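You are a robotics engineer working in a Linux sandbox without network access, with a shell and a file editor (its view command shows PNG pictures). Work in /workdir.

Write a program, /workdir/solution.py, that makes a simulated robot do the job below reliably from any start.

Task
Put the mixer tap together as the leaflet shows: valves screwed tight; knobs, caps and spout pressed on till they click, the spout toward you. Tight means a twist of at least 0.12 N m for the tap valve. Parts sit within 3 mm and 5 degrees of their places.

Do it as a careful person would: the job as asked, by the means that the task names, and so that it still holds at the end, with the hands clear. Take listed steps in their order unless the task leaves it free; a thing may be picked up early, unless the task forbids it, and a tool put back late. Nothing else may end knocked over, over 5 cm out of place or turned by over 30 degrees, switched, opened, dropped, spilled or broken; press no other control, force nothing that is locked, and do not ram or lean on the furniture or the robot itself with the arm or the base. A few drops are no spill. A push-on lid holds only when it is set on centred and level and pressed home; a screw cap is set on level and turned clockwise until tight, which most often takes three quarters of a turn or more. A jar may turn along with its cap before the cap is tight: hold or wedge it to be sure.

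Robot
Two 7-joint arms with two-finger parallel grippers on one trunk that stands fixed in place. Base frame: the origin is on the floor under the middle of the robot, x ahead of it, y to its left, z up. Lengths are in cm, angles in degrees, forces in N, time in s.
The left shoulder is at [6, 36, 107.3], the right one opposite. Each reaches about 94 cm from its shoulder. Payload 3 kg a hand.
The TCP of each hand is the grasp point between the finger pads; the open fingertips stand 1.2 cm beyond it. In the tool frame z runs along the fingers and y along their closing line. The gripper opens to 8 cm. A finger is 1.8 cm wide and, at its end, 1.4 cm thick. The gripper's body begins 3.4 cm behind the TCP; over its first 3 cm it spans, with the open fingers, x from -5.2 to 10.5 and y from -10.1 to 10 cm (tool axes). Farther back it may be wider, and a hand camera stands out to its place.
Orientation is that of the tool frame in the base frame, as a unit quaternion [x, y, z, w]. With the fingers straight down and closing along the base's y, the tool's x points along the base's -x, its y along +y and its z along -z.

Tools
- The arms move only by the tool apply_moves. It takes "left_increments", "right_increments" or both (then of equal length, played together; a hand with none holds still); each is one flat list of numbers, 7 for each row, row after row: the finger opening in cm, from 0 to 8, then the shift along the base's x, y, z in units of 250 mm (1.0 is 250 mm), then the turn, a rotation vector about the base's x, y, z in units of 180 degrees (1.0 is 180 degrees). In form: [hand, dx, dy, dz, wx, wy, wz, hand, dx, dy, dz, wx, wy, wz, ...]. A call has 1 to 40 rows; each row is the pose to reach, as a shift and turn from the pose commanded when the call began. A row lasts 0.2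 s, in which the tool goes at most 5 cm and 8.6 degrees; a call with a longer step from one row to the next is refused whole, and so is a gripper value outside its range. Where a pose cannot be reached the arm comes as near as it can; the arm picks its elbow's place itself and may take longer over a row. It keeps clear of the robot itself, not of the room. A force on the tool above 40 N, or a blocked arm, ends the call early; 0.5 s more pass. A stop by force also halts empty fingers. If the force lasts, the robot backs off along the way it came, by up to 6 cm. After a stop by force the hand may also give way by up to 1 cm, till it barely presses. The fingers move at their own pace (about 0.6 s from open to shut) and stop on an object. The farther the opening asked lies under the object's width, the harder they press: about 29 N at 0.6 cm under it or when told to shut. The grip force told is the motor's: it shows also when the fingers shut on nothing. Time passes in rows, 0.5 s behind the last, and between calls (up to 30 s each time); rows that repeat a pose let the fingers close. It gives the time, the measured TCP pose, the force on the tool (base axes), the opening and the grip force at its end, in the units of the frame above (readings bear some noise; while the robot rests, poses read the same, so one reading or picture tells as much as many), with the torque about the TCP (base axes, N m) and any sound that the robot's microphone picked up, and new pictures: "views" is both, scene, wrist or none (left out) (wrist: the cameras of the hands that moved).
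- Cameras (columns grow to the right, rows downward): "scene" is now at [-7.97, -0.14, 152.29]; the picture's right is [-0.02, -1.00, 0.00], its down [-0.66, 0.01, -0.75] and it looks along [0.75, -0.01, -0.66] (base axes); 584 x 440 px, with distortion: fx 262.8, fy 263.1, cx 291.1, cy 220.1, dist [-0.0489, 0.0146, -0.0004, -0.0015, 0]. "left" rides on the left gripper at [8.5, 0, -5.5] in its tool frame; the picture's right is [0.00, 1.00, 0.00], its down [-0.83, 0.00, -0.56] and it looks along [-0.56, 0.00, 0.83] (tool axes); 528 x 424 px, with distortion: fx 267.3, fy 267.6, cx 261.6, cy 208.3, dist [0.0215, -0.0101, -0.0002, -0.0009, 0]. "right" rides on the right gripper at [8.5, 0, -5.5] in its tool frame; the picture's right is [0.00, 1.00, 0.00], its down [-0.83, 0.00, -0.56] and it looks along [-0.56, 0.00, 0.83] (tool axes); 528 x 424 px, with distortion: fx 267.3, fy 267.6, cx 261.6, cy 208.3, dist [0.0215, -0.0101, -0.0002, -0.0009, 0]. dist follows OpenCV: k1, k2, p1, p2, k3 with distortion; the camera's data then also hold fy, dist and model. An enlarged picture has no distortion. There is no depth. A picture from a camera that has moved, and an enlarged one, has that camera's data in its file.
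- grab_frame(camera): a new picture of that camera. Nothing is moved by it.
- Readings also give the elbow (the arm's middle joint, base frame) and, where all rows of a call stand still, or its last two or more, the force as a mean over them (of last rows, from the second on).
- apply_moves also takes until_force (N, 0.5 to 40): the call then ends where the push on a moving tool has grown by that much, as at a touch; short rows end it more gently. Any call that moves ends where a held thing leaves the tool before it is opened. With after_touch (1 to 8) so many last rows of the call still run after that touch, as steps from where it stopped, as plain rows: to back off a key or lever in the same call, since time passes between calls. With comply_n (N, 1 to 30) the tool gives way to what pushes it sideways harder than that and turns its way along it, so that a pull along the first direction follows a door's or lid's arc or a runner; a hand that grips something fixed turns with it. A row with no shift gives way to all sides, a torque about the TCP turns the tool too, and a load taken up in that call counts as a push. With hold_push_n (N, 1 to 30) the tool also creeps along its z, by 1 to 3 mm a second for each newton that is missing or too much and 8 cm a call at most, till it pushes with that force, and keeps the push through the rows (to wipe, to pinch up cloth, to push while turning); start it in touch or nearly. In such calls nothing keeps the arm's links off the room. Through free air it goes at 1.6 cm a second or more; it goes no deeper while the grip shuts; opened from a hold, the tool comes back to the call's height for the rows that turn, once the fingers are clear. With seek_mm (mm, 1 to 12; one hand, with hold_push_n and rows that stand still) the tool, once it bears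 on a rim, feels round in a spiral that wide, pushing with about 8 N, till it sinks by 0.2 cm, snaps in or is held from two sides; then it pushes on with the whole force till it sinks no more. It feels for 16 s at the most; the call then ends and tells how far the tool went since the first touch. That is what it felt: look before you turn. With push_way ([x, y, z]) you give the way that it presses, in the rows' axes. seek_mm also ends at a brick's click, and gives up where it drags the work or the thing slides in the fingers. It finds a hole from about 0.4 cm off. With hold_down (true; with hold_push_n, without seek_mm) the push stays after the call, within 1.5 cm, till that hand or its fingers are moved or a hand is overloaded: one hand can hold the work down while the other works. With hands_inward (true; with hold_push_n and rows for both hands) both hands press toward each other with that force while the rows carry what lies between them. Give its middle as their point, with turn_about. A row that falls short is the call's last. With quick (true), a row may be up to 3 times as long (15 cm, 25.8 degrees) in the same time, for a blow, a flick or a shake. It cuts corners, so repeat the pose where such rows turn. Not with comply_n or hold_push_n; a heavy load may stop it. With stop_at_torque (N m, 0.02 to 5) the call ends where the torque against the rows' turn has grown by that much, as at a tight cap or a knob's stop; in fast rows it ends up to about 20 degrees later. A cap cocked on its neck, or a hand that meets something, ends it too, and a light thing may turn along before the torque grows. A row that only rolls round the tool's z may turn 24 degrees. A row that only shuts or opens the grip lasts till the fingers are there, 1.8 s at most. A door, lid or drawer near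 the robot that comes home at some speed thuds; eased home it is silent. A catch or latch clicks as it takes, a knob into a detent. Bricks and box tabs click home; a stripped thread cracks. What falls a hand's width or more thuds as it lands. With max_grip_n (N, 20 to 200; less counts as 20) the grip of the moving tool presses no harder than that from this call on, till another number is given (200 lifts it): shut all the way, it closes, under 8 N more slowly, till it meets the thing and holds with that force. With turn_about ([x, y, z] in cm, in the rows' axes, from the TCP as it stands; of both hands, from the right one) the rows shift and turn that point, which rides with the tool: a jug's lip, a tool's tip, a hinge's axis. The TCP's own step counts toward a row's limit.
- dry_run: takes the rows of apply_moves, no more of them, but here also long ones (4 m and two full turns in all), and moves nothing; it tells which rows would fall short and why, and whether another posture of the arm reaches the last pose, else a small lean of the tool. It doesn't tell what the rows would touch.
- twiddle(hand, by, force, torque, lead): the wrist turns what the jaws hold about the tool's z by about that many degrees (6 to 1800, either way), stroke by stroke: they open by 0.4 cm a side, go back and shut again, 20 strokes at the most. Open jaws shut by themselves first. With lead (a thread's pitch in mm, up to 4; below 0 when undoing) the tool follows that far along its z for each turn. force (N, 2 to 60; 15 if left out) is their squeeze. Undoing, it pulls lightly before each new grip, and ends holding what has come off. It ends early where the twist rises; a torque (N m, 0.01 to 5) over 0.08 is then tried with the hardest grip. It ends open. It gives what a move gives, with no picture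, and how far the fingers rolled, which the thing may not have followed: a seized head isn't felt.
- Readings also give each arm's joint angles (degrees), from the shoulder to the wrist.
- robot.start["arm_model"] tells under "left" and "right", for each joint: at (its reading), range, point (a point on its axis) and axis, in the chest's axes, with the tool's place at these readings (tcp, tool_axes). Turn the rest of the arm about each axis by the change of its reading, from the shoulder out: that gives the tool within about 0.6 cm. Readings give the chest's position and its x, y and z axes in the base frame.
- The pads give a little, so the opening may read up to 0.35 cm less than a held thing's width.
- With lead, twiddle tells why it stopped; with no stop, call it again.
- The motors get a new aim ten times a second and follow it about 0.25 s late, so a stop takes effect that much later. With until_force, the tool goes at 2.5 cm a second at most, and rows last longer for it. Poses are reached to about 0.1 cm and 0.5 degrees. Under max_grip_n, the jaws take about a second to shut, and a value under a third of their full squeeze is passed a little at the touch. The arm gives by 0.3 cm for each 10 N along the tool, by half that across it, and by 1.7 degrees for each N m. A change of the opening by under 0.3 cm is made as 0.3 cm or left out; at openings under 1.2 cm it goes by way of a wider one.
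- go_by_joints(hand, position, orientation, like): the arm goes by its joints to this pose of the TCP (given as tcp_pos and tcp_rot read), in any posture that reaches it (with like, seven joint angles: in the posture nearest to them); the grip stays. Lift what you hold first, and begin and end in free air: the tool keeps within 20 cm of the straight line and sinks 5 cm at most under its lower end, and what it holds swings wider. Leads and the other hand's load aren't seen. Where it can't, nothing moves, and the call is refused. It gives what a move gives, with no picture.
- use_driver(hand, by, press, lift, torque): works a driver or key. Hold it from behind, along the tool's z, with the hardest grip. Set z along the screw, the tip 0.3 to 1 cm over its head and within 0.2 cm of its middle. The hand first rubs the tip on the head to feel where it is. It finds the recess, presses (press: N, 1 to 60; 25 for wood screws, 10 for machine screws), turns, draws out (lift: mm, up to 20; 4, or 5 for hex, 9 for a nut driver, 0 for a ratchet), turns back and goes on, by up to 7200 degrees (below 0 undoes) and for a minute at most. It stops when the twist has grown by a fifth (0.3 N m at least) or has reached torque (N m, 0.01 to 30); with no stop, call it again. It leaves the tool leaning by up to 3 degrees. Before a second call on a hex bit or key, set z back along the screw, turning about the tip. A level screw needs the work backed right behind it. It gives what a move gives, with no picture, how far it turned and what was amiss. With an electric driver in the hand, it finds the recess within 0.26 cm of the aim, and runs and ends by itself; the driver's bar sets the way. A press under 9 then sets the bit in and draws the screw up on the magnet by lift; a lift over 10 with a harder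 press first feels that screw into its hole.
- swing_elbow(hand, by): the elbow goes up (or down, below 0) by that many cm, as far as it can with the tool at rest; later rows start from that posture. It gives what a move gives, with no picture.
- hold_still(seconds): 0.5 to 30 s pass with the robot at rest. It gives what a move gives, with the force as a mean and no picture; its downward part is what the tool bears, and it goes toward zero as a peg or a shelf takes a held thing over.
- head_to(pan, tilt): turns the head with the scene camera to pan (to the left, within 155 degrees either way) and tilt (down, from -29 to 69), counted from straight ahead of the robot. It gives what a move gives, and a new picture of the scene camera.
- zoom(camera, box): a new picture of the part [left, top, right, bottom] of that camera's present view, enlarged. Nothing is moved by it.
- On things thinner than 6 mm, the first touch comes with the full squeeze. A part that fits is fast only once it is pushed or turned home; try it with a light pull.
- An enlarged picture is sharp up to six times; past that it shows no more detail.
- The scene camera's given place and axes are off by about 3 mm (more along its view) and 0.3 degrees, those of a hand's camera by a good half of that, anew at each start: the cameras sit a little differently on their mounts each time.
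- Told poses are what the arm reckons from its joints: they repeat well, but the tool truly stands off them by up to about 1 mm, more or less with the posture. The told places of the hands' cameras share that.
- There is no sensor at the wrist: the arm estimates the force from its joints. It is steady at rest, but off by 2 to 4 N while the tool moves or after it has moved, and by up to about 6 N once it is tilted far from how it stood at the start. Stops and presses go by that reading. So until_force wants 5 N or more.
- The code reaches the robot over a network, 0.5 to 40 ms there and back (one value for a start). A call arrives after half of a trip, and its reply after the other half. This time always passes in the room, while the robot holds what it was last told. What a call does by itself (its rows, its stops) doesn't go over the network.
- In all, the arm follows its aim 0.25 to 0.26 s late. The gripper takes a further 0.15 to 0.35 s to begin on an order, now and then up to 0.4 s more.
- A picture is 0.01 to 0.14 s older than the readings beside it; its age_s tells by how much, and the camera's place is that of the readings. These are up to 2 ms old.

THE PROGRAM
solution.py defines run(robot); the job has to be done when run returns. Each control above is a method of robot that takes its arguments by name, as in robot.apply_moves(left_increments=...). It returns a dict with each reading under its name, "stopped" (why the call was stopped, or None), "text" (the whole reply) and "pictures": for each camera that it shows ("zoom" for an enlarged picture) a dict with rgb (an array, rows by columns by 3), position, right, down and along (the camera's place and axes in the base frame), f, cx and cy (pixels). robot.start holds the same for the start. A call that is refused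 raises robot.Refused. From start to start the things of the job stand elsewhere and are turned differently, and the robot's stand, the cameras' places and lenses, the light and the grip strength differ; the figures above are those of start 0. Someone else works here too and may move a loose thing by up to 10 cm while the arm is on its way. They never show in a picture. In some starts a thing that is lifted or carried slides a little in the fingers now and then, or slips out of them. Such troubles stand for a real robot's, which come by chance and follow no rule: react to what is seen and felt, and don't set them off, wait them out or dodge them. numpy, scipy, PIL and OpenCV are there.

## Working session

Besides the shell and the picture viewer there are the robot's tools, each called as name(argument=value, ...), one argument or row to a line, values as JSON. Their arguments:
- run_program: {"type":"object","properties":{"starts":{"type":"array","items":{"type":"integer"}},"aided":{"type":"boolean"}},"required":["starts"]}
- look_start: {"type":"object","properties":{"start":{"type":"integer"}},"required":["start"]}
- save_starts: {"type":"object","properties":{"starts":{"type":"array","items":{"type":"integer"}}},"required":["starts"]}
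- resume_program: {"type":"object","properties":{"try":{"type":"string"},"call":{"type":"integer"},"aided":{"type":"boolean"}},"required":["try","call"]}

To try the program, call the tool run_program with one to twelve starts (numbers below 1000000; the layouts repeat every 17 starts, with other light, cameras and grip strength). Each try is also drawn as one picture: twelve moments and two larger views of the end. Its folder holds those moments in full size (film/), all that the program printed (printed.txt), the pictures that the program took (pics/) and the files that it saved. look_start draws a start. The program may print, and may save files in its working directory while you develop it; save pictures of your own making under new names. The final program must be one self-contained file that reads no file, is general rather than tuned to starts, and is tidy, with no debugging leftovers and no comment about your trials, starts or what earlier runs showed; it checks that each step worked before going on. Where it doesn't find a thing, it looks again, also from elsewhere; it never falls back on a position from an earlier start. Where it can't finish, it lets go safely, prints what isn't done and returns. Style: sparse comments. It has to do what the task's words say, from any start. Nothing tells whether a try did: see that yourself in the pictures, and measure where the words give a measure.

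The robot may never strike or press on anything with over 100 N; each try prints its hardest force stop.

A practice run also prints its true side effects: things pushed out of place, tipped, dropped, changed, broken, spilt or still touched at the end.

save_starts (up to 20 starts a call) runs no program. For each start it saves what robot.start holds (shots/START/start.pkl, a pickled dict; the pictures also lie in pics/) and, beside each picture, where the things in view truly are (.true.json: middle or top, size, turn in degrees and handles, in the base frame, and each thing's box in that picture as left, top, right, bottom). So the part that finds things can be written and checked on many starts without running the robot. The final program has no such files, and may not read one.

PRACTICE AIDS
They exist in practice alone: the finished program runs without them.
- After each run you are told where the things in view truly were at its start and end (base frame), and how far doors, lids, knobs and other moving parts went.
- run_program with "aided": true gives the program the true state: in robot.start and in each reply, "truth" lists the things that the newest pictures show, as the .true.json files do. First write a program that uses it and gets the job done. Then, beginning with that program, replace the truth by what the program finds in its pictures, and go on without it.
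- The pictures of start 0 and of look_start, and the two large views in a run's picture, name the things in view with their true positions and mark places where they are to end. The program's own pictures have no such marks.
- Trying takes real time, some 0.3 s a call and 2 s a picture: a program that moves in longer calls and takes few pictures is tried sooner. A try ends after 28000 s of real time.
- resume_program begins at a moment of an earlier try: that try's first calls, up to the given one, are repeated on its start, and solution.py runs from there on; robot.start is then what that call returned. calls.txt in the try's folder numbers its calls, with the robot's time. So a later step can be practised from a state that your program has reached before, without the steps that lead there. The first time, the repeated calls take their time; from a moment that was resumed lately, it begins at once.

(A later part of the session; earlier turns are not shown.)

```bash
cd /workdir && cat src/25_parts.py src/27_find.py src/30_arm.py src/35_room.py
```

```text
# ---------------------------------------------------------------- the kit
# Heights count from a part's foot, and on the tap and the rack from the table.

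BOARD, BODY, SIDE, CENTRE, LIP = 3.0, 5.6, 7.42, 9.84, 0.3
SPREAD, DOTS = 7.6, 3.7
RACK, RIDGE, SOCKET, SOCKET_FLOOR = 1.4, 2.2, 3.3, 1.2


def post(radius, height):
    return Solid((0, -height), (radius, -height, 0), (radius, -0.09), (radius - 0.09, 0), (1.1, 0),
                 (1.1, LIP), (1.045, LIP), (0.96, 0.14), (0.96, -1.3, 0), (0, -1.3))


def seat(side):
    """The middle of a post's shoulder in the tap's axes: x to the back, y to the red side."""
    return np.array([0, side * SPREAD, SIDE if side else CENTRE])


def dot(side):
    return np.array([-DOTS, side * SPREAD, BOARD])


SIDE_POST, CENTRE_POST = post(1.6, SIDE - BODY), post(1.5, CENTRE - BODY)
DOT = Solid((0, 0), (0.65, 0, 0), (0.65, 0.02), (0, 0.02))
TAP = Group((seat(0), CENTRE_POST), *((seat(s), SIDE_POST) for s in (1, -1)), *((dot(s), DOT) for s in (1, -1)),
            (0 * Z, Blocks([((-4.7, -11.4, 0), (4.7, 11.4, BOARD - 0.02)), ((-2.4, -9, 0), (2.4, 9, BODY - 0.1))])))
SPOUT_SOCKET = Solid((0, RACK - SOCKET_FLOOR), (2.2, RACK - SOCKET_FLOOR), (2.2, SOCKET - SOCKET_FLOOR),
                     (0, SOCKET - SOCKET_FLOOR))
SPOUT_STAND = Solid((0, RACK), (2.2, RACK), (2.2, SOCKET), (1.5, SOCKET), (1.5, 4.48), (0.95, 4.95), (0.89, 4.96, 0),
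                    (0.89, 11, 0), (0, 11))


def spread(pts, count):
    """So many of the points, each as far as can be from those before it."""
    chosen, gap = [], np.linalg.norm(pts - pts.mean(0), axis=1)
    for _ in range(count):
        chosen.append(pts[np.argmax(gap)])
        gap = np.minimum(gap, np.linalg.norm(pts - chosen[-1], axis=1))
    return np.array(chosen)


class Kind:
    """A sort of part. tips: the fingertips' height on it in a grip from above; holds: the pads' from the side."""

    def __init__(self, name, colour, tips, holds, shape):
        self.name, self.colour, self.tips, self.holds, self.shape = name, colour, tips, holds, shape
        self.skin = shape.skin()
        self.soft = colour == "black"
        self.middle = shape.middle
        self.size = np.linalg.norm(self.skin - self.middle, axis=1).max()

    def patch(self, rest):
        """Points that show the part's colour; chrome mirrors the table except where it faces up."""
        height = self.skin @ rest.r[2]
        if self.colour == "grey":
            return spread(self.skin[height > height.max() - (1.3 if self is SPOUT else 0.45)], 130)
        return spread(self.skin[self.skin[:, 2] > (0.45 if self is JUMPER else 0.15)], 130)

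    def laid(self, rot):
        """The pose in this orientation with the middle over the origin and the lowest point on the table."""
        return Pose([*-(rot @ self.middle)[:2], -(self.skin @ rot[2]).min()], rot)

    def rests(self):
        """The poses in which it can lie on a table, the most upright first."""
        if self is SPOUT:
            return [self.laid(turn(Y, 93) @ turn(Z, a)) for a in (90, -90)]
        hull = cv2.approxPolyDP(cv2.convexHull(self.shape.section().astype(np.float32)), 0.03, True)[:, 0].astype(float)
        weight = np.array([0, np.average(self.skin[:, 2], weights=np.hypot(*self.skin[:, :2].T))])
        poses = []
        for a, b in zip(hull, np.roll(hull, -1, 0)):
            along = unit(b - a)
            up = unit(weight - a - along * ((weight - a) @ along))
            if norm(b - a) > 0.55 and 0 < (weight - a) @ along < norm(b - a) and up[0] < 1e-3:
                rot = turn(Y, angle(np.array([up[0], 0, up[1]]), Z))
                poses.append(Pose([-(rot @ self.middle)[0], 0, -a @ up], rot))
        return sorted((p for p in poses if not self.two_ended or p.axis[2] > -0.5), key=lambda p: -p.axis[2])

    @property
    def two_ended(self):
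        return self is INSERT or self.shape is O_RING

    def rest_near(self, tilt):
        return min(self.rests, key=lambda rest: abs(angle(rest.axis, Z) - tilt))

    @property
    def usual_rest(self):
        return self.rest_near(108 if self is VALVE else 0)


O_RING = Solid((1.15, 0.1), (1.24, 0), (1.41, 0), (1.51, 0.1), (1.51, 0.3), (1.41, 0.4), (1.24, 0.4), (1.15, 0.3))
BUTTON = Solid((0, 0), (0.89, 0, 0), (0.97, 0.09), (0.97, 0.68, 0), (1.3, 0.68), (1.3, 1.29), (1.1, 1.5), (0, 1.5))

INSERT = Kind("flow insert", "green", 0.8, (1.5, 1.8), Solid(
    (0, 0), (0.79, 0), (0.88, 0.09), (0.88, 1.51), (0.79, 1.6), (0, 1.6)))
COLLAR = Kind("spout collar", "grey", 0.2, (0.2,), Solid(
    (1.56, 0, 0), (2.3, 0), (2.3, 0.7), (2.0, 1.3), (1.56, 1.3)))
JUMPER = Kind("washer jumper", "brass", 1.6, (0.1,), Solid(
    (0, 0), (0.79, 0, 0), (0.855, 0.065), (0.855, 0.4), (0.855, 0.65), (0.3, 0.65, 0), (0.3, 2.83), (0.23, 2.9),
    (0, 2.9)))
SEAL = Kind("valve seal", "black", 0.03, (), O_RING)
RING = Kind("spout ring", "white", 0.03, (), O_RING)
VALVE = Kind("tap valve", "brass", 3.1, (2.08,), Nut(
    2.2, 1.06, 2.3, (0, 1.5), (0.37, 1.5, 0), (0.37, 0.2), (0.55, 0), (0.82, 0), (0.92, 0.1, 0), (0.92, 0.85),
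    (1.5, 0.85), (1.5, 1.06), (0.7, 1.06, 0), (0.7, 2.3), (0.7, 2.88, 0), (0.63, 2.95), (0.4, 2.95, 0),
    (0.4, 4.4), (0.3, 4.5), (0, 4.5)))
SHROUD = Kind("valve shroud", "grey", 2.0, (0.7, 1.4), Solid(
    (1.9, 0, 0), (2.1, 0), (1.985, 3.85), (1.795, 4.2), (0.765, 4.2), (0.765, 4.1, 0), (1.8, 4.0, 0)))
KNOB = Kind("tap knob", "grey", 0.9, (0.4, 1.0), Solid(
    (0, 1.2), (0.43, 1.2, 0), (0.43, 0.15), (0.58, 0), (2.0, 0), (2.22, 0.35, 0), (2.22, 2.65, 0), (2.0, 3.1),
    (1.135, 3.1), (1.03, 3.0), (1.03, 2.5, 0), (0, 2.5)))
RED_CAP = Kind("red index cap", "red", 0.72, (0.6,), BUTTON)
BLUE_CAP = Kind("blue index cap", "blue", 0.72, (0.6,), BUTTON)
SPOUT = Kind("swan-neck spout", "grey", 12.5, (5.5,), SwanNeck(
    0.89, 10.0, 4.5, 7.7, (0, 0), (0.7, 0, 0), (0.9, 0.25), (0.9, 2.1, 0), (1.5, 2.1), (1.5, 3.28), (0.95, 3.75),
    (0, 3.75)))
CAPS = RED_CAP, BLUE_CAP
KIT = [INSERT, COLLAR, JUMPER, JUMPER, SEAL, SEAL, RING, VALVE, VALVE,
       SHROUD, SHROUD, KNOB, KNOB, RED_CAP, BLUE_CAP, SPOUT]
# ---------------------------------------------------------------- finding things

def circle(radius, count=12):
    return radius * np.array([heading(a) for a in np.arange(count) * 360 / count])


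def find_tap(view):
    """The tap's pose from the brass mouths of its side posts and the dots beside them, or None."""
    mask = cv2.morphologyEx(view.paint("brass").astype(np.uint8), cv2.MORPH_CLOSE, np.ones((7, 7), np.uint8))
    _, _, stats, _ = cv2.connectedComponentsWithStats(mask)
    stats = stats[1:][np.argsort(-stats[1:, 4])[:20]]
    mouths = view.on_level(stats[:, :2] + stats[:, 2:4] / 2, view.pos[2] - 1) - view.pos
    best = 0.3, None
    for (left, wide), (right, _) in itertools.permutations(zip(mouths, stats[:, 2]), 2):
        drop = 2 * SPREAD / max(norm(left - right), 1e-6)
        pose = Pose(view.pos + drop * (left + right) / 2 - (SIDE + LIP) * Z, turn(Z, bearing(left - right) - 90))
        if not 45 < pose.p[2] < 105 or not 1.2 < wide / view.scale(view.pos + drop * left) < 3.2:
            continue
        marks = [view.painted(colour, pose.apply(dot(side) + grid(1, 1, 0, step=0.25)))
                 for colour, side in (("red", 1), ("blue", -1))]
        if max(marks) > 0.08:
            sight = unit(pose.p - view.pos)
            poses = [pose @ Pose(0 * Z, turn(Z, a)) + d * sight for a in (-1.5, 0, 1.5) for d in (-2, 0, 2)]
            _, pose = search([view], TAP, poses, grid(0.5, 0.5, 0, step=0.1), 0.1)
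            best = max(best, refine([view], TAP, pose, [3, 3, 3, 0, 0, 3], reaches=(4, 3, 2)), key=lambda b: b[0])
    return best[1]


def colour_fit(view, colour, pts, shifts=np.zeros((1, 3))):
    """For each shift, a bonus for the colour being on the points and not around them."""
    inside = view.painted(colour, shifts[:, None] + pts[:45])
    if colour in ("grey", "white"):
        return 0.1 * (inside - 0.7)
    middle = pts.mean(0)
    across = frame(view.pos - middle)[:, :2]
    cells = grid(3.2, 3.2, step=0.4)
    gap = np.linalg.norm(cells[:, None] - (pts - middle) @ across, axis=2).min(1)
    halo = middle + cells[(gap > 0.45) & (gap < 1.3)] @ across.T
    return 0.6 * (inside - 0.7) - 1.5 * view.painted(colour, shifts[:, None] + halo)


def scan(view, shape, colour, patch, rests, spots):
    """Fitted (merit, pose) of a shape that rests over one of the spots, the best first."""
    least = 0.3 if colour in ("grey", "white") else 0.45
    spots = spots[view.inside(view.project(spots), 5)]
    spots = spots[view.painted(colour, spots[:, None] + np.vstack([r.apply(patch[:12]) for r in rests[::4]])) > 0.15]
    spots = spots[view.painted("wood", spots[:, None] + circle(shape.radius + 1)) > 0.3]
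    spots = spots[~view.blocked(spots + rests[0].apply(patch.mean(0)))]
    found = []
    for rest in rests:
        near = spots[view.painted(colour, spots[:, None] + rest.apply(patch[:45])) > least]
        blocks = np.unique(near[:, :2] // 3, axis=0, return_inverse=True)[1].ravel()
        for block in set(blocks):
            here = near[blocks == block]
            pose = rest + here.mean(0)
            shifts = (here[:, None] - here.mean(0) + grid(0.13, 0.13, 0, step=0.13)).reshape(-1, 3)
            found.append(search([view], shape, [pose], shifts, 0.09, colour_fit(view, colour, pose.apply(patch), shifts)))
    fitted = []
    for merit, pose in sorted(found, key=lambda f: -f[0]):
        if merit > 0.17 and len(fitted) < 6 and all(norm(pose.p - p.p) > 2.5 for _, p in fitted):
            if shown_share(view, shape, pose) > 0.5:
                support, pose = settle([view], shape, pose, 0.2, (3, 2, 2))
                merit = support * shown_share(view, shape, pose) + colour_fit(view, colour, pose.apply(patch))[0]
                fitted.append((merit, pose))
    return sorted(fitted, key=lambda f: -f[0])


def shown_share(view, shape, pose):
    """One if the view shows most of the shape's edges, less if it doesn't."""
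    whole = len(shape.edges(pose.local(view.pos), 0.4)[0])
    return min(1.0, len(outline(view, shape, pose, 0.4)[0]) / (0.8 * whole + 1e-9))


def settle(views, shape, pose, span, reaches=(6, 4, 3, 2), lift=0.05):
    """Fits a shape that rests on something level and lies within span of the pose."""
    rolls = range(0, 60, 12) if isinstance(shape, Nut) else (0,)
    turns = (0,) if angle(pose.axis, Z) % 177 < 3 and not isinstance(shape, SwanNeck) else (-6, 0, 6)
    poses = [about(pose, pose.apply(shape.middle), turn(Z, a) @ turn(pose.axis, roll)) for a in turns for roll in rolls]
    step = max(0.04, span / 22)
    _, pose = search(views, shape, poses, grid(span, span, 0, step=step), step)
    return refine(views, shape, pose, [1, 1, lift, 0, 0, 8], reaches=reaches)


def turned(rest, step=12):
    """A resting pose in all the headings that look different."""
    return [Pose(0 * Z, turn(Z, a)) @ rest for a in (range(0, 360, step) if abs(rest.axis[2]) < 0.99 else (0,))]


def find_racked_spout(view, spots):
    found = []
    for _, stand in scan(view, SPOUT_STAND, "grey", circle(1.2, 12) + 4.7 * Z, [Pose(0 * Z)], spots)[:3]:
        poses = [Pose(stand.p + SOCKET_FLOOR * Z, turn(Z, a) @ turn(Y, 2)) for a in range(0, 360, 5)]
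        _, pose = search([view], SPOUT.shape, poses, grid(0.1, 0.1, 0, step=0.1), 0.15)
        found.append(refine([view], SPOUT.shape, pose, [0.2, 0.2, 0.05, 2, 2, 8]))
    return found


def find_parts(view, kind, levels, fallen=False):
    """Where the picture shows a kind of part, as (merit, pose). levels: spots on the table, then on higher tops."""
    found = find_racked_spout(view, levels[0]) if kind is SPOUT else []
    tries = list(itertools.product(kind.rests, levels)) if fallen else []
    if kind.shape is O_RING:
        tries.append((Pose(RIDGE * Z), levels[0]))
    elif not fallen and kind is not SPOUT:
        tries.append((kind.usual_rest, levels[0]))
    for rest, spots in tries:
        found += scan(view, kind.shape, kind.colour, kind.patch(rest), turned(rest, 6 if kind is SPOUT else 12), spots)
    return sorted(found, key=lambda f: -f[0])


def locate(views, kind, rough, levels):
    """The support and pose of a part near a rough pose, whether it stands, lies or leans."""
    shape, middle = kind.shape, rough.apply(kind.middle)

    def judged(support, pose, trust=1.0):
        tint = np.mean([view.painted(kind.colour, pose.apply(kind.patch(pose))) for view in views])
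        return trust * support * np.mean([shown_share(v, shape, pose) for v in views]) * min(1, tint / 0.4), pose

    near = [spots[np.linalg.norm((spots - middle)[:, :2], axis=1) < 2.2 + 4.5 * (kind is SPOUT)] for spots in levels]
    poses = [rough] + [pose for view in views for _, pose in find_parts(view, kind, near, True)[:4]]
    fits = [judged(*settle(views, shape, pose, 0.6)) for pose in poses]
    support, rough = max(fits, key=lambda fit: fit[0])
    if support < 0.5:
        middle, shifts = rough.apply(kind.middle), grid(1.2, 1.2, 0.8, step=0.2) + 0.5 * Z
        if kind is SPOUT:
            poses, shifts = [about(rough, middle, from_rotvec(w)) for w in grid(36, 36, 0, step=12)], 2 * shifts
        else:
            axes = spread(unit(grid(3.5, 3.5, 3.5, step=1)), 130)
            poses = [Pose(middle - rot @ kind.middle, rot) for rot in map(frame, axes)]
        coarse = sorted((search(views, shape, [p], shifts, 0.15, spacing=0.5) for p in poses), key=lambda f: -f[0])
        fits += [judged(*refine(views, shape, pose, [1, 1, 1, 15, 15, 15], reaches=(16, 12, 8, 6, 4, 3, 2)), 0.85)
                 for _, pose in coarse[:8]]
    support, pose = max(fits, key=lambda fit: fit[0])
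    if kind.two_ended and pose.axis[2] < -0.5:
        pose = pose @ Pose(shape.top * Z, turn(Y, 180))
    return support, pose
# ---------------------------------------------------------------- kinematics

UNDERSIDE = 6.2 * unit(np.vstack([-Z, circle(1, 7) - 1.7 * Z, circle(1, 12) - 0.6 * Z, circle(1, 14)]))


def spin(axes, radians):
    """Rotation matrices about unit axes, for arrays of either."""
    k = np.cross(np.eye(3), np.asarray(axes, float)[..., None, :])
    a = np.asarray(radians, float)[..., None, None]
    return np.eye(3) + np.sin(a) * k + (1 - np.cos(a)) * (k @ k)


def swing(a, b):
    """The shortest rotation that takes direction a to direction b."""
    axis = np.cross(a, b)
    return turn(unit(axis) if norm(axis) > 1e-9 else frame(a)[:, 0], angle(a, b))


def twist(first, second):
    """The roll about the tool's z between two orientations."""
    return bearing((swing(first[:, 2], second[:, 2]) @ first).T @ second[:, 0])


class Arm:
    """Forward and inverse kinematics of one arm, for many poses at once."""

    def __init__(self, start, name):
        model = start["arm_model"][name]
        chest, origin = np.array(start["chest axes"], float), np.array(start["chest position"], float)
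        self.home = np.array(model["at"], float)
        self.points = origin + np.array(model["point"]) @ chest
        self.axes = unit(np.array(model["axis"]) @ chest)
        self.tcp = origin + np.array(model["tcp"]) @ chest
        self.tool = Rotation.from_matrix((np.array(model["tool_axes"]) @ chest).T).as_matrix()
        self.shoulder = self.points[1]
        self.inward = -np.sign(self.shoulder[1] * self.axes[5, 1])
        self.low, self.high = (np.array(model["range"], float) + [5, -5]).T
        self.low[3] = 34

    def forward(self, q):
        steps = spin(self.axes, np.radians(q - self.home))
        rot, shift = np.tile(np.eye(3), (len(q), 1, 1)), np.zeros((len(q), 3))
        points, axes = [], []
        for i in range(7):
            points.append(rot @ self.points[i] + shift)
            axes.append(rot @ self.axes[i])
            rot = rot @ steps[:, i]
            shift = points[-1] - rot @ self.points[i]
        return rot @ self.tcp + shift, rot @ self.tool, np.stack(points, 1), np.stack(axes, 1)

    def guess(self, pos, rot):
        wrist = pos - 20 * rot[:, :, 2] - self.shoulder
        q = np.tile([0.0, 20, 0, 95, 0, 65, 0], (len(pos), 1))
        q[:, 0] = np.degrees(np.arctan2(wrist[:, 1], wrist[:, 0])) * self.axes[0, 2]
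        _, now, _, axes = self.forward(q)
        bent = spin(unit(np.cross(now[:, :, 2], rot[:, :, 2])),
                    np.arccos(np.clip((now[:, :, 2] * rot[:, :, 2]).sum(1), -1, 1))) @ now
        roll = np.degrees(np.arctan2((np.cross(bent[:, :, 0], rot[:, :, 0]) * rot[:, :, 2]).sum(1),
                                     (bent[:, :, 0] * rot[:, :, 0]).sum(1)))
        middle = (self.low[6] + self.high[6]) / 2
        q[:, 6] = middle + wrap(roll * np.sign((axes[:, 6] * now[:, :, 2]).sum(1)) - middle)
        return q

    def solve(self, pos, rot, q=None):
        """Joint angles for each pose, and whether the pose is reached."""
        q = np.clip(self.guess(pos, rot) if q is None else q, self.low, self.high)
        for i in range(36):
            now, tool, points, axes = self.forward(q)
            miss = np.hstack([(pos - now) / 30,
                              Rotation.from_matrix(rot @ tool.transpose(0, 2, 1)).as_rotvec()])
            jac = np.concatenate([np.cross(axes, now[:, None] - points) / 30, axes], 2)
            free = np.ones_like(q)
            rest = np.radians(q) * [0, 0, -0.3, 0, -0.05, 0, 0] * (i < 24)
            for _ in range(2):
                j = jac * free[..., None]
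                left = miss - np.einsum("nj,njk->nk", rest, j)
                gram = j.transpose(0, 2, 1) @ j + 1e-3 * np.eye(6)
                step = rest * free + (j @ np.linalg.solve(gram, left[..., None]))[..., 0]
                free = free * ~(((q <= self.low) & (step < 0)) | ((q >= self.high) & (step > 0)))
            step /= np.maximum(1, np.abs(step).max(1, keepdims=True) / 0.35)
            q = np.clip(q + np.degrees(step), self.low, self.high)
        return q, np.abs(miss).max(1) < 0.002

    def overreach(self, pos, rot):
        """By how much each pose lies beyond the stretched arm."""
        flange, axis = pos - 20.7 * rot[:, :, 2] - self.shoulder, rot[:, :, 2]
        along = (flange * axis).sum(1)
        return np.hypot(along, np.linalg.norm(flange - along[:, None] * axis, axis=1) - 8.8) - 71.6

    def within_reach(self, pose, lowest):
        """The pose, lowered and drawn in as far as it takes to reach it."""
        spots = pose.p - np.outer(np.arange(0, max(pose.p[2] - lowest, 0) + 0.01, 0.5), Z)
        over = self.overreach(spots, np.tile(pose.r, (len(spots), 1, 1)))
        k = np.argmax(over <= max(over.min(), -1.5))
        return Pose(spots[k] - 1.2 * max(over[k], 0) * unit((pose.p - self.shoulder) * [1, 1, 0]), pose.r)

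    def links(self, q):
        """Points along the middle of the wrist and the forearm, then in the housing on its inner side."""
        tcp, tool, points, axes = self.forward(q)
        elbow, wrist, flange = points[:, 3], points[:, 5], tcp - 20.7 * tool[:, :, 2]
        forearm = [wrist + s * (elbow - wrist) + out * self.inward * axes[:, 5]
                   for s, out in ((0, 0), (0.2, 0), (0.4, 0), (0.7, 0), (0, 7), (0.2, 6), (0.4, 3))]
        return np.stack([flange, (flange + wrist) / 2] + forearm, 1)

    def room(self, q, relief, shift=0 * Z):
        return relief.gap((self.links(q)[:, :, None] + UNDERSIDE + shift).reshape(len(q), -1, 3))

    def roll_between(self, q0, q1):
        """The tool's roll, with its winding, on the way from one posture to another."""
        tools = self.forward(np.linspace(q0, q1, 9))[1]
        summed = sum(twist(a, b) for a, b in zip(tools, tools[1:]))
        return summed + wrap(twist(tools[0], tools[-1]) - summed)
# ---------------------------------------------------------------- clearance

class Gripper(Blocks):
    """The hand as boxes in the tool's axes, for a given opening."""
    FINGER = [((-0.9, 0, -0.6), (0.9, 1.42, 1.2)), ((-1, 0.6, -1.6), (1, 2.0, -0.6)),
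              ((-1.1, 0.6, -3.4), (1.1, 2.7, -1.6))]
    PALM = [((-2.0, -10.2, -5), (2.0, 10.2, -3.4)), ((-2.7, -10.4, -10), (2.7, 10.4, -5)),
            ((-5.2, -1.65, -8.6), (-2.7, 1.65, -3.95)), ((6.9, -1.4, -7.7), (10.5, 1.4, -4.0)),
            ((2.7, -0.8, -10), (7.5, 0.8, -7))]
    WRIST = [((-4.5, -2.6, -26), (4.5, 2.6, -10)), ((-3.2, -11, -17), (3.2, 11, -10))]

    def __init__(self, opening):
        right = np.array(self.FINGER) + opening / 2 * Y
        self.fingers = np.vstack([right, np.sort(right * [1, -1, 1], axis=1)])
        super().__init__(np.vstack([self.fingers, self.PALM[:2]]) + [[-0.03], [0.03]])

    def skin(self):
        return np.vstack([box_skin(self.fingers, 0.7), PALM_SKIN])


def box_gap(boxes, pts):
    low, high = np.asarray(boxes, float).transpose(1, 0, 2)[:, :, None]
    return float(np.linalg.norm(np.maximum(np.maximum(low - pts, pts - high), 0), axis=2).min())


def palm_gap(tool, pts):
    return box_gap(Gripper.PALM + Gripper.WRIST, tool.local(pts))


def box_skin(boxes, spacing):
    out = []
    for low, high in np.asarray(boxes, float):
        counts = np.ceil((high - low) / spacing).astype(int)
        cells = np.array(list(itertools.product(*[range(c + 1) for c in counts]))) / counts
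        out.append(low + (high - low) * cells[((cells == 0) | (cells == 1)).any(1)])
    return np.vstack(out)


PALM_SKIN = np.vstack([box_skin(Gripper.PALM, 1.0), box_skin(Gripper.WRIST, 2.0)])
FINE_FINGERS = box_skin(Gripper(0.01).fingers, 0.5)
FINE_SKIN = np.vstack([FINE_FINGERS, box_skin(Gripper.PALM, 0.45), box_skin(Gripper.WRIST, 1.5)])
FINE_SPREAD = np.pad(np.sign(FINE_FINGERS) * Y, ((0, len(FINE_SKIN) - len(FINE_FINGERS)), (0, 0)))


def cramp(room):
    """The cost of working with so little room."""
    return np.interp(room, [-2, -0.01, 0, 0.25, 0.5, 0.75, 1, 1.5, 2, 3], [400, 100, 40, 14, 6, 3, 1.6, 0.6, 0.2, 0])


class Relief:
    """A height map of all that stands on the table, which tells how much room a shape has."""
    CELL, ORIGIN, SIZE = 0.125, np.array([5.0, -85.0]), (1360, 1040)
    GAPS = (0.125, 0.25, 0.375, 0.5, 0.75, 1.0, 1.5, 2.0, 3.0)

    def __init__(self, table):
        self.table = table
        self.heights = np.zeros(self.SIZE, np.float32)
        self.layers = None

    def cells(self, pts):
        index = np.round((pts[..., :2] - self.ORIGIN) / self.CELL).astype(int)
        return np.clip(index[..., 1], 0, self.SIZE[0] - 1), np.clip(index[..., 0], 0, self.SIZE[1] - 1)

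    def add(self, pts):
        np.maximum.at(self.heights, self.cells(pts), pts[:, 2])
        self.layers = None

    def gap(self, pts):
        """For each row of points the gap to the relief, up to 3; below 0 if they meet."""
        if self.layers is None:
            self.layers = [cv2.morphologyEx(self.heights, cv2.MORPH_CLOSE, np.ones((5, 5), np.uint8))]
            for before, gap in zip((0,) + self.GAPS, self.GAPS):
                size = 2 * round((gap - before) / self.CELL) + 1
                disc = cv2.getStructuringElement(cv2.MORPH_ELLIPSE, (size, size))
                self.layers.append(cv2.dilate(self.layers[-1], disc) + 0.85 * (gap - before))
        cells, z = self.cells(pts), pts[..., 2]
        depth = np.maximum(np.maximum(self.layers[0][cells], self.table) - z, 0).sum(1)
        gaps = np.where(depth > 0, -0.02 - 0.05 * np.sqrt(depth), 0)
        free = np.flatnonzero(depth == 0)
        for gap, layer in zip(self.GAPS, self.layers[1:]):
            free = free[(z[free] > layer[cells[0][free], cells[1][free]]).all(1)]
            gaps[free] = gap
        return gaps

    def room(self, pos, rot, skin):
        """The gap for each pose of a hand, whose palm also keeps off the table."""
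        pts = pos[:, None] + skin @ rot.transpose(0, 2, 1)
        return np.minimum(self.gap(pts), np.where(skin[..., 2] < -3.3, pts[..., 2], np.inf).min(1) - self.table)


def clutter(view, tap, known):
    """A relief of whatever else stands on the table. known: points on the things that are accounted for."""
    relief, cell = Relief(tap.p[2]), 2 * Relief.CELL
    rows, cols = np.indices(np.array(Relief.SIZE) // 2)
    ground = np.dstack([np.dstack([cols, rows]) * cell + Relief.ORIGIN, np.full(rows.shape, relief.table)])

    def cells(pts):
        return tuple(index // 2 for index in relief.cells(pts))

    def morph(mask, operation, cm):
        size = 2 * round(cm / cell / 2) + 1
        return cv2.morphologyEx(mask, operation, cv2.getStructuringElement(cv2.MORPH_ELLIPSE, (size, size)))

    px = view.project(ground)
    colour = sample(view.log(2.0), px)
    warmth = colour[..., 0] - colour[..., 2]
    warm = warmth > 0.8 * np.median(warmth[cells(tap.apply(grid(12, 25, 0, step=1)))])
    ours, heights = np.zeros(rows.shape, np.uint8), np.zeros(rows.shape, np.float32)
    ours[cells(view.on_level(view.project(known), relief.table))] = 1
    ours = morph(ours, cv2.MORPH_DILATE, 2.5)
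    wood = sample(view.paint("wood"), px) > 0.5
    labels = cv2.connectedComponents(morph(ours | (wood & warm), cv2.MORPH_OPEN, 6))[1]
    level = tap.local(ground)[..., :2]
    low, high = np.percentile(level[(labels == max(labels[cells(tap.p)], 1)) & (ours == 0)], [0.4, 99.6], axis=0)
    table = ((level > low) & (level < high)).all(2).astype(np.uint8)
    other = morph(morph(1 - (ours | wood), cv2.MORPH_OPEN, 0.5), cv2.MORPH_CLOSE, 4)
    standing = other & morph(table, cv2.MORPH_ERODE, 5) & view.inside(px)
    for height in range(2, 30, 2):
        heights[standing > 0] = relief.table + max(height, 6)
        standing &= other[cells(view.on_level(view.project(ground + height * Z), relief.table))]
        if height % 4 == 0 and height > 6:
            standing = morph(standing, cv2.MORPH_ERODE, 1)
    relief.heights = heights.repeat(2, 0).repeat(2, 1)
    return relief
```

```bash
cd /workdir && cat src/40_hand.py src/50_grips.py
```

```text
# ---------------------------------------------------------------- hands

DOWN, HIGH = np.diag([-1.0, 1.0, -1.0]), 110.0
CAMERA = Pose([8.5, 0, -5.5], unit(np.array([[0, 1, 0], [-0.827, 0, -0.562], [-0.562, 0, 0.827]])).T)


class Trouble(Exception):
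    """A step didn't work out."""


def pad_edges(opening):
    """The edges of the finger pads that the hand's camera sees."""
    pieces = []
    for side in (-1, 1):
        for a, b in (((0.87, 0.93, -0.5), (0.87, 0.93, 0.6)), ((0.87, 1.405, -0.5), (0.87, 1.405, 0.6)),
                     ((-0.87, 0.1, -0.59), (-0.87, 0.7, -0.59)), ((0.87, 0.1, -0.583), (0.87, 0.8, -0.583)),
                     ((0.75, 0.1, 1.02), (0.75, 1.1, 1.02))):
            pieces.append(segment(*((np.array([a, b]) + opening / 2 * Y) * [1, side, 1]), 0.07))
    return joined(pieces)


def zoom_box(pic, camera, point, half):
    """The part of a camera's plain picture that spans half cm around the point."""
    rows, cols = pic["rgb"].shape[:2]
    v = camera.local(point)
    depth = max(v[2], 1.0)
    size = np.clip(pic["f"] * half / depth / rows, 1 / 12, 0.5) * np.array([cols, rows])
    middle = np.clip(pic["f"] * v[:2] / depth + [pic["cx"], pic["cy"]], size, [cols, rows] - size)
    return [float(c) for c in np.concatenate([middle - size, middle + size])]


def rows_through(poses, step):
    """Poses no more than a row apart along straight lines through the given ones."""
    rows = []
    for a, b in zip(poses, poses[1:]):
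        w = rotvec(b.r @ a.r.T)
        count = int(np.ceil(max(1, norm(b.p - a.p) / step, norm(w) / 7.6)))
        rows += [Pose(a.p + s * (b.p - a.p), from_rotvec(s * w) @ a.r) for s in np.arange(1, count + 1) / count]
    return rows


class Hand:
    def __init__(self, robot, readings, name):
        self.robot, self.readings, self.name = robot, readings, name
        self.arm = Arm(robot.start, name)
        self.lens = robot.start["pictures"][name]
        self.mount = CAMERA
        self.grip = min(8.0, self.opening)
        self.load = None
        self.least_opening = self.height_error = 0.0
        self.clicked = self.cramped = self.dropped = False

    def reading(self, key):
        return np.array(self.readings[f"{self.name}_{key}"], float)

    @property
    def pose(self):
        rot = Rotation.from_quat(self.reading("tcp_rot")).as_matrix()
        return Pose(self.reading("tcp_pos") - self.height_error * Z, rot)

    @property
    def joints(self):
        return self.reading("joint angles")

    @property
    def opening(self):
        return float(self.reading("opening"))

    def call(self, control, **arguments):
        reply = getattr(self.robot, control)(**arguments)
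        self.readings.update(reply)
        if reply["stopped"] and "as was asked" not in reply["stopped"] or "heard" in reply["text"]: note("event", self.name, control, reply["stopped"], brief(reply), self.pose.p, self.opening)
        self.clicked |= bool(re.search(r"heard:.*(snap|click)", reply["text"]))
        self.dropped |= "left the tool" in reply["text"]
        return reply

    def take_on(self, thing, held):
        """Notes what the jaws have closed on, and its pose in the tool's axes."""
        self.load, self.dropped, thing.held = thing, False, held
        self.least_opening = 0.25 if thing.rough else max(0.25, self.opening - 0.55)

    def play(self, poses, **options):
        """Runs through the poses, one to a row."""
        while True:
            start, rows = self.pose, []
            for pose in poses[:40]:
                w = rotvec(pose.r @ start.r.T)
                if norm(w) > 150:
                    break
                rows.append([self.grip, *((pose.p - start.p) / 25), *(w / 180)])
            poses = poses[len(rows):]
            reply = self.call("apply_moves", **{f"{self.name}_increments": [float(v) for r in rows for v in r]},
                              **options)
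            if reply["stopped"] or not poses:
                return reply

    def line(self, goal, step=4.0, hold=1, **options):
        return self.play(rows_through([self.pose, goal], step) + [goal] * hold, **options)

    def jaws(self, opening, **options):
        self.grip = float(np.clip(opening, 0, 8))
        return self.call("apply_moves", **{f"{self.name}_increments": [self.grip, 0, 0, 0, 0, 0, 0] * 3}, **options)

    def ease(self, opening):
        """Narrows the jaws little by little."""
        self.grip = float(opening)
        steps = [*np.arange(opening, self.opening - 0.3, 0.4)[::-1], opening]
        self.call("apply_moves", **{f"{self.name}_increments": [float(v) for s in steps for v in (s, 0, 0, 0, 0, 0, 0)]})

    def shut(self, width):
        self.ease(width + 0.3)
        self.jaws(0)
        self.jaws(0)

    def descend(self, goal, force, step=2.0):
        """Goes straight down on the goal, unless it meets something."""
        drop = self.pose.p[2] - goal.p[2]
        heights = np.linspace(drop, 0, int(np.ceil(max(drop, 0.01) / step)) + 1)[1:]
        return self.play([goal + h * Z for h in (*heights, 0)], until_force=force)

    def land(self, goal):
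        """Goes down on the goal, slowly at the end, and eases off if the fingertips rest on something."""
        rows = [goal + h * Z for h in (2, 1, 0.5, 0.25, 0.1, 0, 0)]
        if not self.play(rows, until_force=12)["stopped"] and self.pose.p[2] > goal.p[2] + 0.1:
            self.line(self.pose + (self.pose.p[2] - goal.p[2]) * Z)

    def route(self, goal, posture):
        """An odd number of poses that sweep round the shoulder from the hand to the goal."""
        start, shoulder = self.pose, self.arm.shoulder
        roll = self.arm.roll_between(self.joints, posture)
        lean = rotvec(swing(start.axis, goal.axis))
        roll += wrap(twist(start.r, goal.r) - roll)
        ends = np.array([[bearing(p - shoulder), norm((p - shoulder)[:2]), p[2]] for p in (start.p, goal.p)])
        length = np.hypot(np.radians(np.ptp(ends[:, 0])) * ends[:, 1].max(), np.ptp(ends[:, 1]))
        rows = int(np.ceil(max(1, length / self.stride, np.hypot(roll, norm(lean)) / 7.4)))
        sweep = []
        for s in np.linspace(0, 1, 2 * rows + 1):
            way, radius, height = ends[0] + s * (ends[1] - ends[0])
            rot = from_rotvec(s * lean) @ start.r @ turn(Z, s * roll)
            sweep.append(Pose([*(shoulder + radius * heading(way))[:2], height], rot))
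        return sweep

    @property
    def stride(self):
        return 3.0 if self.load else 3.9

    def skin(self):
        skin = Gripper(max(self.opening, self.grip)).skin()
        return skin if self.load is None else np.vstack([skin, self.load.held.apply(self.load.kind.skin[::3])])

    def rate(self, poses, opening, relief, hover=6.0, arm_only=False):
        """The cost of each tool pose in room, strain and turning; infinite out of reach."""
        pos, rot = np.array([p.p for p in poses]), np.array([p.r for p in poses])
        cost = np.full(len(poses), np.inf)
        near = np.flatnonzero(self.arm.overreach(pos, rot) < 0.5)
        if len(near):
            q, reached = self.arm.solve(pos[near], rot[near])
            near, q = near[reached], q[reached]
        if len(near):
            high, reached = self.arm.solve(pos[near] + hover * Z, rot[near], q)
            near, q, high = near[reached], q[reached], high[reached]
        if len(near):
            spare = np.minimum(np.minimum(q, high) - self.arm.low, self.arm.high - np.maximum(q, high))
            strain = (np.maximum(0, 1 - spare / 14) ** 2) @ [4, 4, 4, 3, 4, 4, 6] + (q[:, 2] / 30) ** 2
            turning = np.abs(q[:, 6] - self.joints[6]) / 300
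            room = self.arm.room(q, relief)
            if not arm_only:
                room = np.minimum(room, relief.room(pos[near], rot[near], Gripper(opening).skin()))
            cost[near] = strain + turning + cramp(room)
        return cost

    def plot(self, goal, relief):
        """The lowest sweep to the goal that clears the relief, and the postures along it."""
        posture, reached = self.arm.solve(goal.p[None], goal.r[None])
        if not reached[0]:
            raise Trouble(f"out of the {self.name} arm's reach")
        sweep = self.route(goal, posture[0])
        levels = (min if self.load else max)(goal.p[2], self.pose.p[2]) + np.array([0, 2, 4, 6, 8, 11, 14, 19, 25])
        guess, options = np.linspace(self.joints, posture[0], len(sweep)).repeat(len(levels), 0), []
        for drawn_in in (False, True):
            poses = [self.arm.within_reach(Pose([*s.p[:2], level], s.r), level if drawn_in else s.p[2])
                     for s in sweep for level in levels]
            pos, rot = np.array([p.p for p in poses]), np.array([p.r for p in poses])
            q = self.arm.solve(pos, rot, guess)[0]
            room = np.minimum(relief.room(pos, rot, self.skin()), self.arm.room(q, relief)).reshape(len(sweep), -1)
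            lowest = np.argmax(room >= np.minimum(room.max(1, keepdims=True), 1.5 if len(sweep) > 3 else 0.5), axis=1)
            chosen = [i * len(levels) + lowest[max(i - 2, 0):i + 3].max() for i in range(0, len(sweep), 2)]
            options.append((room[1:-1].max(1).min(), [poses[i] for i in chosen], q[chosen]))
            if options[-1][0] >= 1:
                break
        room, poses, q = max(options, key=lambda option: option[0])
        if room <= 0:
            raise Trouble(f"no free way for the {self.name} hand")
        return poses, q

    def follow(self, sweep, goal):
        rows = rows_through([self.pose, self.pose, *sweep, goal, goal], self.stride + 0.3)
        reply = self.play(rows)
        if reply["stopped"] or not self.at(goal, 1):
            note("travel", brief(reply), self.pose.p - goal.p, self.joints)
            if not (self.load and reply["stopped"]):
                last = np.argmin([norm(row.p - self.pose.p) + norm(row.r - self.pose.r) * 20 for row in rows])
                self.play(rows_through([self.pose, *rows[last::-1]], 4.2))
            self.cramped = not reply["stopped"]
            raise Trouble(f"the {self.name} hand didn't get there")

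    def fly(self, goal, relief):
        """Goes by the joints, high over everything, to above the goal. This also puts the elbow back up."""
        ends = [self.arm.within_reach(Pose([*p.p[:2], max(p.p[2], HIGH)], p.r), HIGH - 3) for p in (self.pose, goal)]
        if not self.at(ends[0], 3):
            self.play(rows_through([self.pose, *self.plot(ends[0], relief)[0], ends[0]], 4.2))
        posture, reached = self.arm.solve(ends[1].p[None], ends[1].r[None])
        q = np.linspace(self.joints, posture[0], 30)
        pos, rot = self.arm.forward(q)[:2]
        room = min(relief.room(pos, rot, self.skin()).min(), self.arm.room(q, relief).min())
        note("fly", self.name, reached[0], room, self.joints.round(), posture[0].round())
        if reached[0] and room >= 2:
            if abs(self.opening - self.grip) > 0.5 and not self.load:
                self.jaws(self.grip)
            with contextlib.suppress(self.robot.Refused):
                self.call("go_by_joints", hand=self.name, position=ends[1].p.tolist(),
                          orientation=Rotation.from_matrix(ends[1].r).as_quat().tolist(), like=posture[0].tolist())
                self.cramped = False
                note("flown", self.joints.round())

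    def travel(self, goal, relief):
        """Goes to the goal. A sweep with the upper arm upright would twist the shoulder, so it goes by the joints."""
        sweep, q = self.plot(goal, relief)
        singular = np.abs(q[:, 1]).min() < 10 < np.ptp(q[:, 0] + q[:, 2])
        if self.cramped or self.droop > (50 if self.load else 20) or singular and not self.load:
            self.fly(goal, relief)
            sweep, q = self.plot(goal, relief)
        self.follow(sweep, goal)

    @property
    def droop(self):
        """How far the elbow has swung from where the plans expect it."""
        return abs(self.joints[2] - self.arm.solve(self.pose.p[None], self.pose.r[None])[0][0, 2])

    def mind_forearm(self, goal, relief):
        if self.arm.room(self.joints[None], relief, goal.p - self.pose.p)[0] < 0.75 and self.droop > 8:
            self.cramped = True
            raise Trouble(f"the {self.name} forearm hangs too low")

    def at(self, goal, within):
        return norm(self.pose.p - goal.p) < within and norm(rotvec(self.pose.r @ goal.r.T)) < 3

    def seek(self):
        """Feels a jammed part into its hole."""
        reply = self.line(self.pose, hold=2, hold_push_n=9, seek_mm=2, push_way=[0, 0, -1])
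        note("seek", brief(reply), self.pose.p, self.reading("wrist_force"))

    def press(self):
        """Pushes straight down, harder and harder; tells whether a part clicked."""
        for force in (18, 26, 30):
            if not self.clicked:
                reply = self.line(self.pose, hold=11, hold_push_n=force, push_way=[0, 0, -1], comply_n=4)
                note("press", force, brief(reply), self.pose.p, self.reading("wrist_force"))
        return self.clicked

    def look(self, point, half):
        tool = self.pose
        camera = tool @ self.mount
        reply = self.robot.zoom(camera=self.name, box=zoom_box(self.lens, camera, point, half))
        view = View(reply["pictures"]["zoom"])
        view.pos, view.axes = camera.p, camera.r.T
        view.screens = [(tool, Gripper(self.opening))]
        return view

    def calibrate(self):
        """Finds how the camera sits on its mount from the pads, which it sees at two openings."""
        shots = []
        for opening, sides in ((7.0, (-1, 1)), (2.0, (0,))):
            self.jaws(opening)
            self.jaws(opening)
            for side in sides:
                view = self.look(self.pose.apply([0.1, side * (opening / 2 + 0.6), 0.15]), 1.5 if side else 2.2)
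                view.pos, view.axes = CAMERA.p, CAMERA.r.T
                pts, tangents = pad_edges(self.opening)
                shown = view.inside(view.project(pts))
                shots.append((view, pts[shown], tangents[shown]))
        shifts = grid(0.6, 0.6, 0.6, step=0.04)
        votes = sum(view.support(pts[::3], tangents[::3], 5, shifts).sum(1) for view, pts, tangents in shots)
        x = np.concatenate([shifts[np.argmax(votes)], np.zeros(3)])
        items = [(view, lambda y, p=pts, t=tangents: (Pose(y[:3], from_rotvec(y[3:])).apply(p), t))
                 for view, pts, tangents in shots]
        for reach in (12, 8, 5, 3, 3, 2):
            x = polish(items, x, [1, 1, 1, 0.2, 0.01, 0.2], reach)
        self.mount = Pose(x[:3], from_rotvec(x[3:])).inverse() @ CAMERA
        note("mount", self.name, x, pics=[(v, m(x)[0]) for v, m in items])
# ---------------------------------------------------------------- grips

PAD = np.array([0, 0, 0.3])
TIPS = np.array([[-0.85, 0, 1.2], [0.85, 0, 1.2]])


class Grip:
    """The tool's pose in a part's axes. A rough grip is only good for setting the part down elsewhere."""

    def __init__(self, kind, pose, cost=0.0, rough=False):
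        self.pose, self.cost, self.rough = pose, cost, rough
        pts = pose.local(kind.skin)
        between = (np.abs(pts - PAD)[:, ::2] < 0.9).all(1)
        self.width = 2 * np.abs(pts[between, 1]).max(initial=0)
        self.wide = self.width + 1.3
        self.tilt = angle(pose.axis, -Z)


def centred(kind, held):
    """A part's pose in the tool's axes once the pads have squared it up."""
    height = (PAD - held.p) @ held.axis
    axis, y = unit(held.axis * [1, 0, 1]), Y * (1 if held.r[1, 1] >= 0 else -1)
    foot = (held.p + height * held.axis) * [1, 0, 1] - height * axis
    if kind is SPOUT and abs(held.r[1, 1]) < 0.95:
        return Pose(foot, swing(held.axis, axis) @ held.r)
    return Pose(foot, np.column_stack([np.cross(y, axis), y, axis]))


def grip_at(point, rot, anchor=PAD):
    return Pose(point - rot @ anchor, rot)


def from_above(tips, tilt):
    """The tool's pose over the origin with the lowest edge of its fingertips at a height."""
    rot = turn(Y, tilt) @ DOWN
    corner = np.array([-0.8 * np.sign(tilt), 0, 1.2])
    anchor = np.array([-0.45 * np.clip(tilt / 20, -1, 1), 0, 0.75])
    return grip_at((tips + (rot @ (anchor - corner))[2]) * Z, rot, anchor)


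def end_grips(kind, base, tips):
    tilts = (0,) if kind is VALVE else (0, 6, -6, 12, -12, 20, -20, 27, 34, 41)
    return [Grip(kind, base @ from_above(tips, t), (abs(t) / (7 if kind.soft else 14)) ** 1.5) for t in tilts]


def spout_grips():
    shape, grips = SPOUT.shape, []
    arch = shape.rise * Z + shape.bend * (X - turn(Y, 32) @ X)
    for tilt, flip in itertools.product((0, 8, -8, 16, -16, 25, -25), (0, 180)):
        grips.append(Grip(SPOUT, grip_at(arch, turn(Y, tilt) @ turn(Z, flip) @ DOWN), abs(tilt) / 12 + 8 * bool(flip)))
    for height, tilt, flip in itertools.product((6, 8), (45, 60, 80), (0, 180)):
        grips.append(Grip(SPOUT, grip_at(height * Z, turn(Y, -tilt) @ turn(Z, flip) @ DOWN), 2))
    return grips


@functools.cache
def top_grips(kind):
    """Grips on a part that stands the right way up."""
    grips = spout_grips() if kind is SPOUT else end_grips(kind, Pose(0 * Z), kind.tips)
    return [g for g in grips if palm_gap(g.pose, kind.skin) > 0.3]


def side_grips(kind, pose):
    """Grips across a part that lies on its side. The insert goes straight in from these; others change hands."""
    floor, grips = pose.apply(kind.skin)[:, 2].min() + 0.13, []
    leans = (-10, -20, -30, -40) if kind is INSERT else (0, 9, 18, 30, 42)
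    for hold, flip, lean in itertools.product(kind.holds, (0, 180), leans):
        rot = turn(Z, bearing(pose.r[2])) @ turn(Y, 90 + lean) @ turn(Z, flip) @ DOWN
        tool = grip_at((hold + max(lean, 0) / 55) * Z, rot, 0.5 * Z)
        steep, lowest = -(pose @ tool).axis[2], (pose @ tool).apply(TIPS)[:, 2].min()
        if steep > 0.7:
            back = max(floor - lowest, 0) / steep
            grips.append(Grip(kind, tool + -back * tool.axis, abs(lean) / (5 if kind is VALVE else 15) + 4 * back))
    return grips


def on_side(kind, pose):
    return abs(pose.axis[2]) < 0.94 and kind.shape is not O_RING


def leaning(kind, pose):
    return kind.shape is O_RING and abs(pose.axis[2]) < 0.99


def resting(kind, pose):
    """The same pose; a turned part that lies or leans gets its y level and its x upward."""
    if kind is SPOUT or not (on_side(kind, pose) or leaning(kind, pose)):
        return pose
    y = unit(np.cross(pose.axis, Z))
    return Pose(pose.p, np.column_stack([np.cross(y, pose.axis), y, pose.axis]))


def grips_on(kind, pose):
    if on_side(kind, pose):
        return side_grips(kind, pose)
    top = kind.shape.top
    return top_grips(kind) if pose.axis[2] > 0 else end_grips(kind, Pose(top * Z, turn(Y, 180)), max(0.15, top - 2.2))


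def upright(pose):
    return angle(pose.axis, Z) < 20


def spins(kind, pose):
    """The turns about a part's axis under which one grip can be had."""
    if kind is SPOUT or on_side(kind, pose):
        return [Pose(0 * Z)]
    return [Pose(0 * Z, turn(Z, a)) for a in range(0, 360, 180 if leaning(kind, pose) else 15)]


def hand_gap(first, second):
    """The room between two hands that hold a part with these grips, open or shut."""
    gaps = []
    for slack in (0, 1.3):
        pts = first.pose.local(second.pose.apply(Gripper(second.width + slack).skin()))
        fingers, palm = pts[:-len(PALM_SKIN)], pts[-len(PALM_SKIN):]
        boxes = Gripper(first.width + slack).fingers
        gaps += [box_gap(Gripper.PALM + Gripper.WRIST, pts), box_gap(boxes, palm), 8 * box_gap(boxes, fingers)]
    return min(gaps)
```

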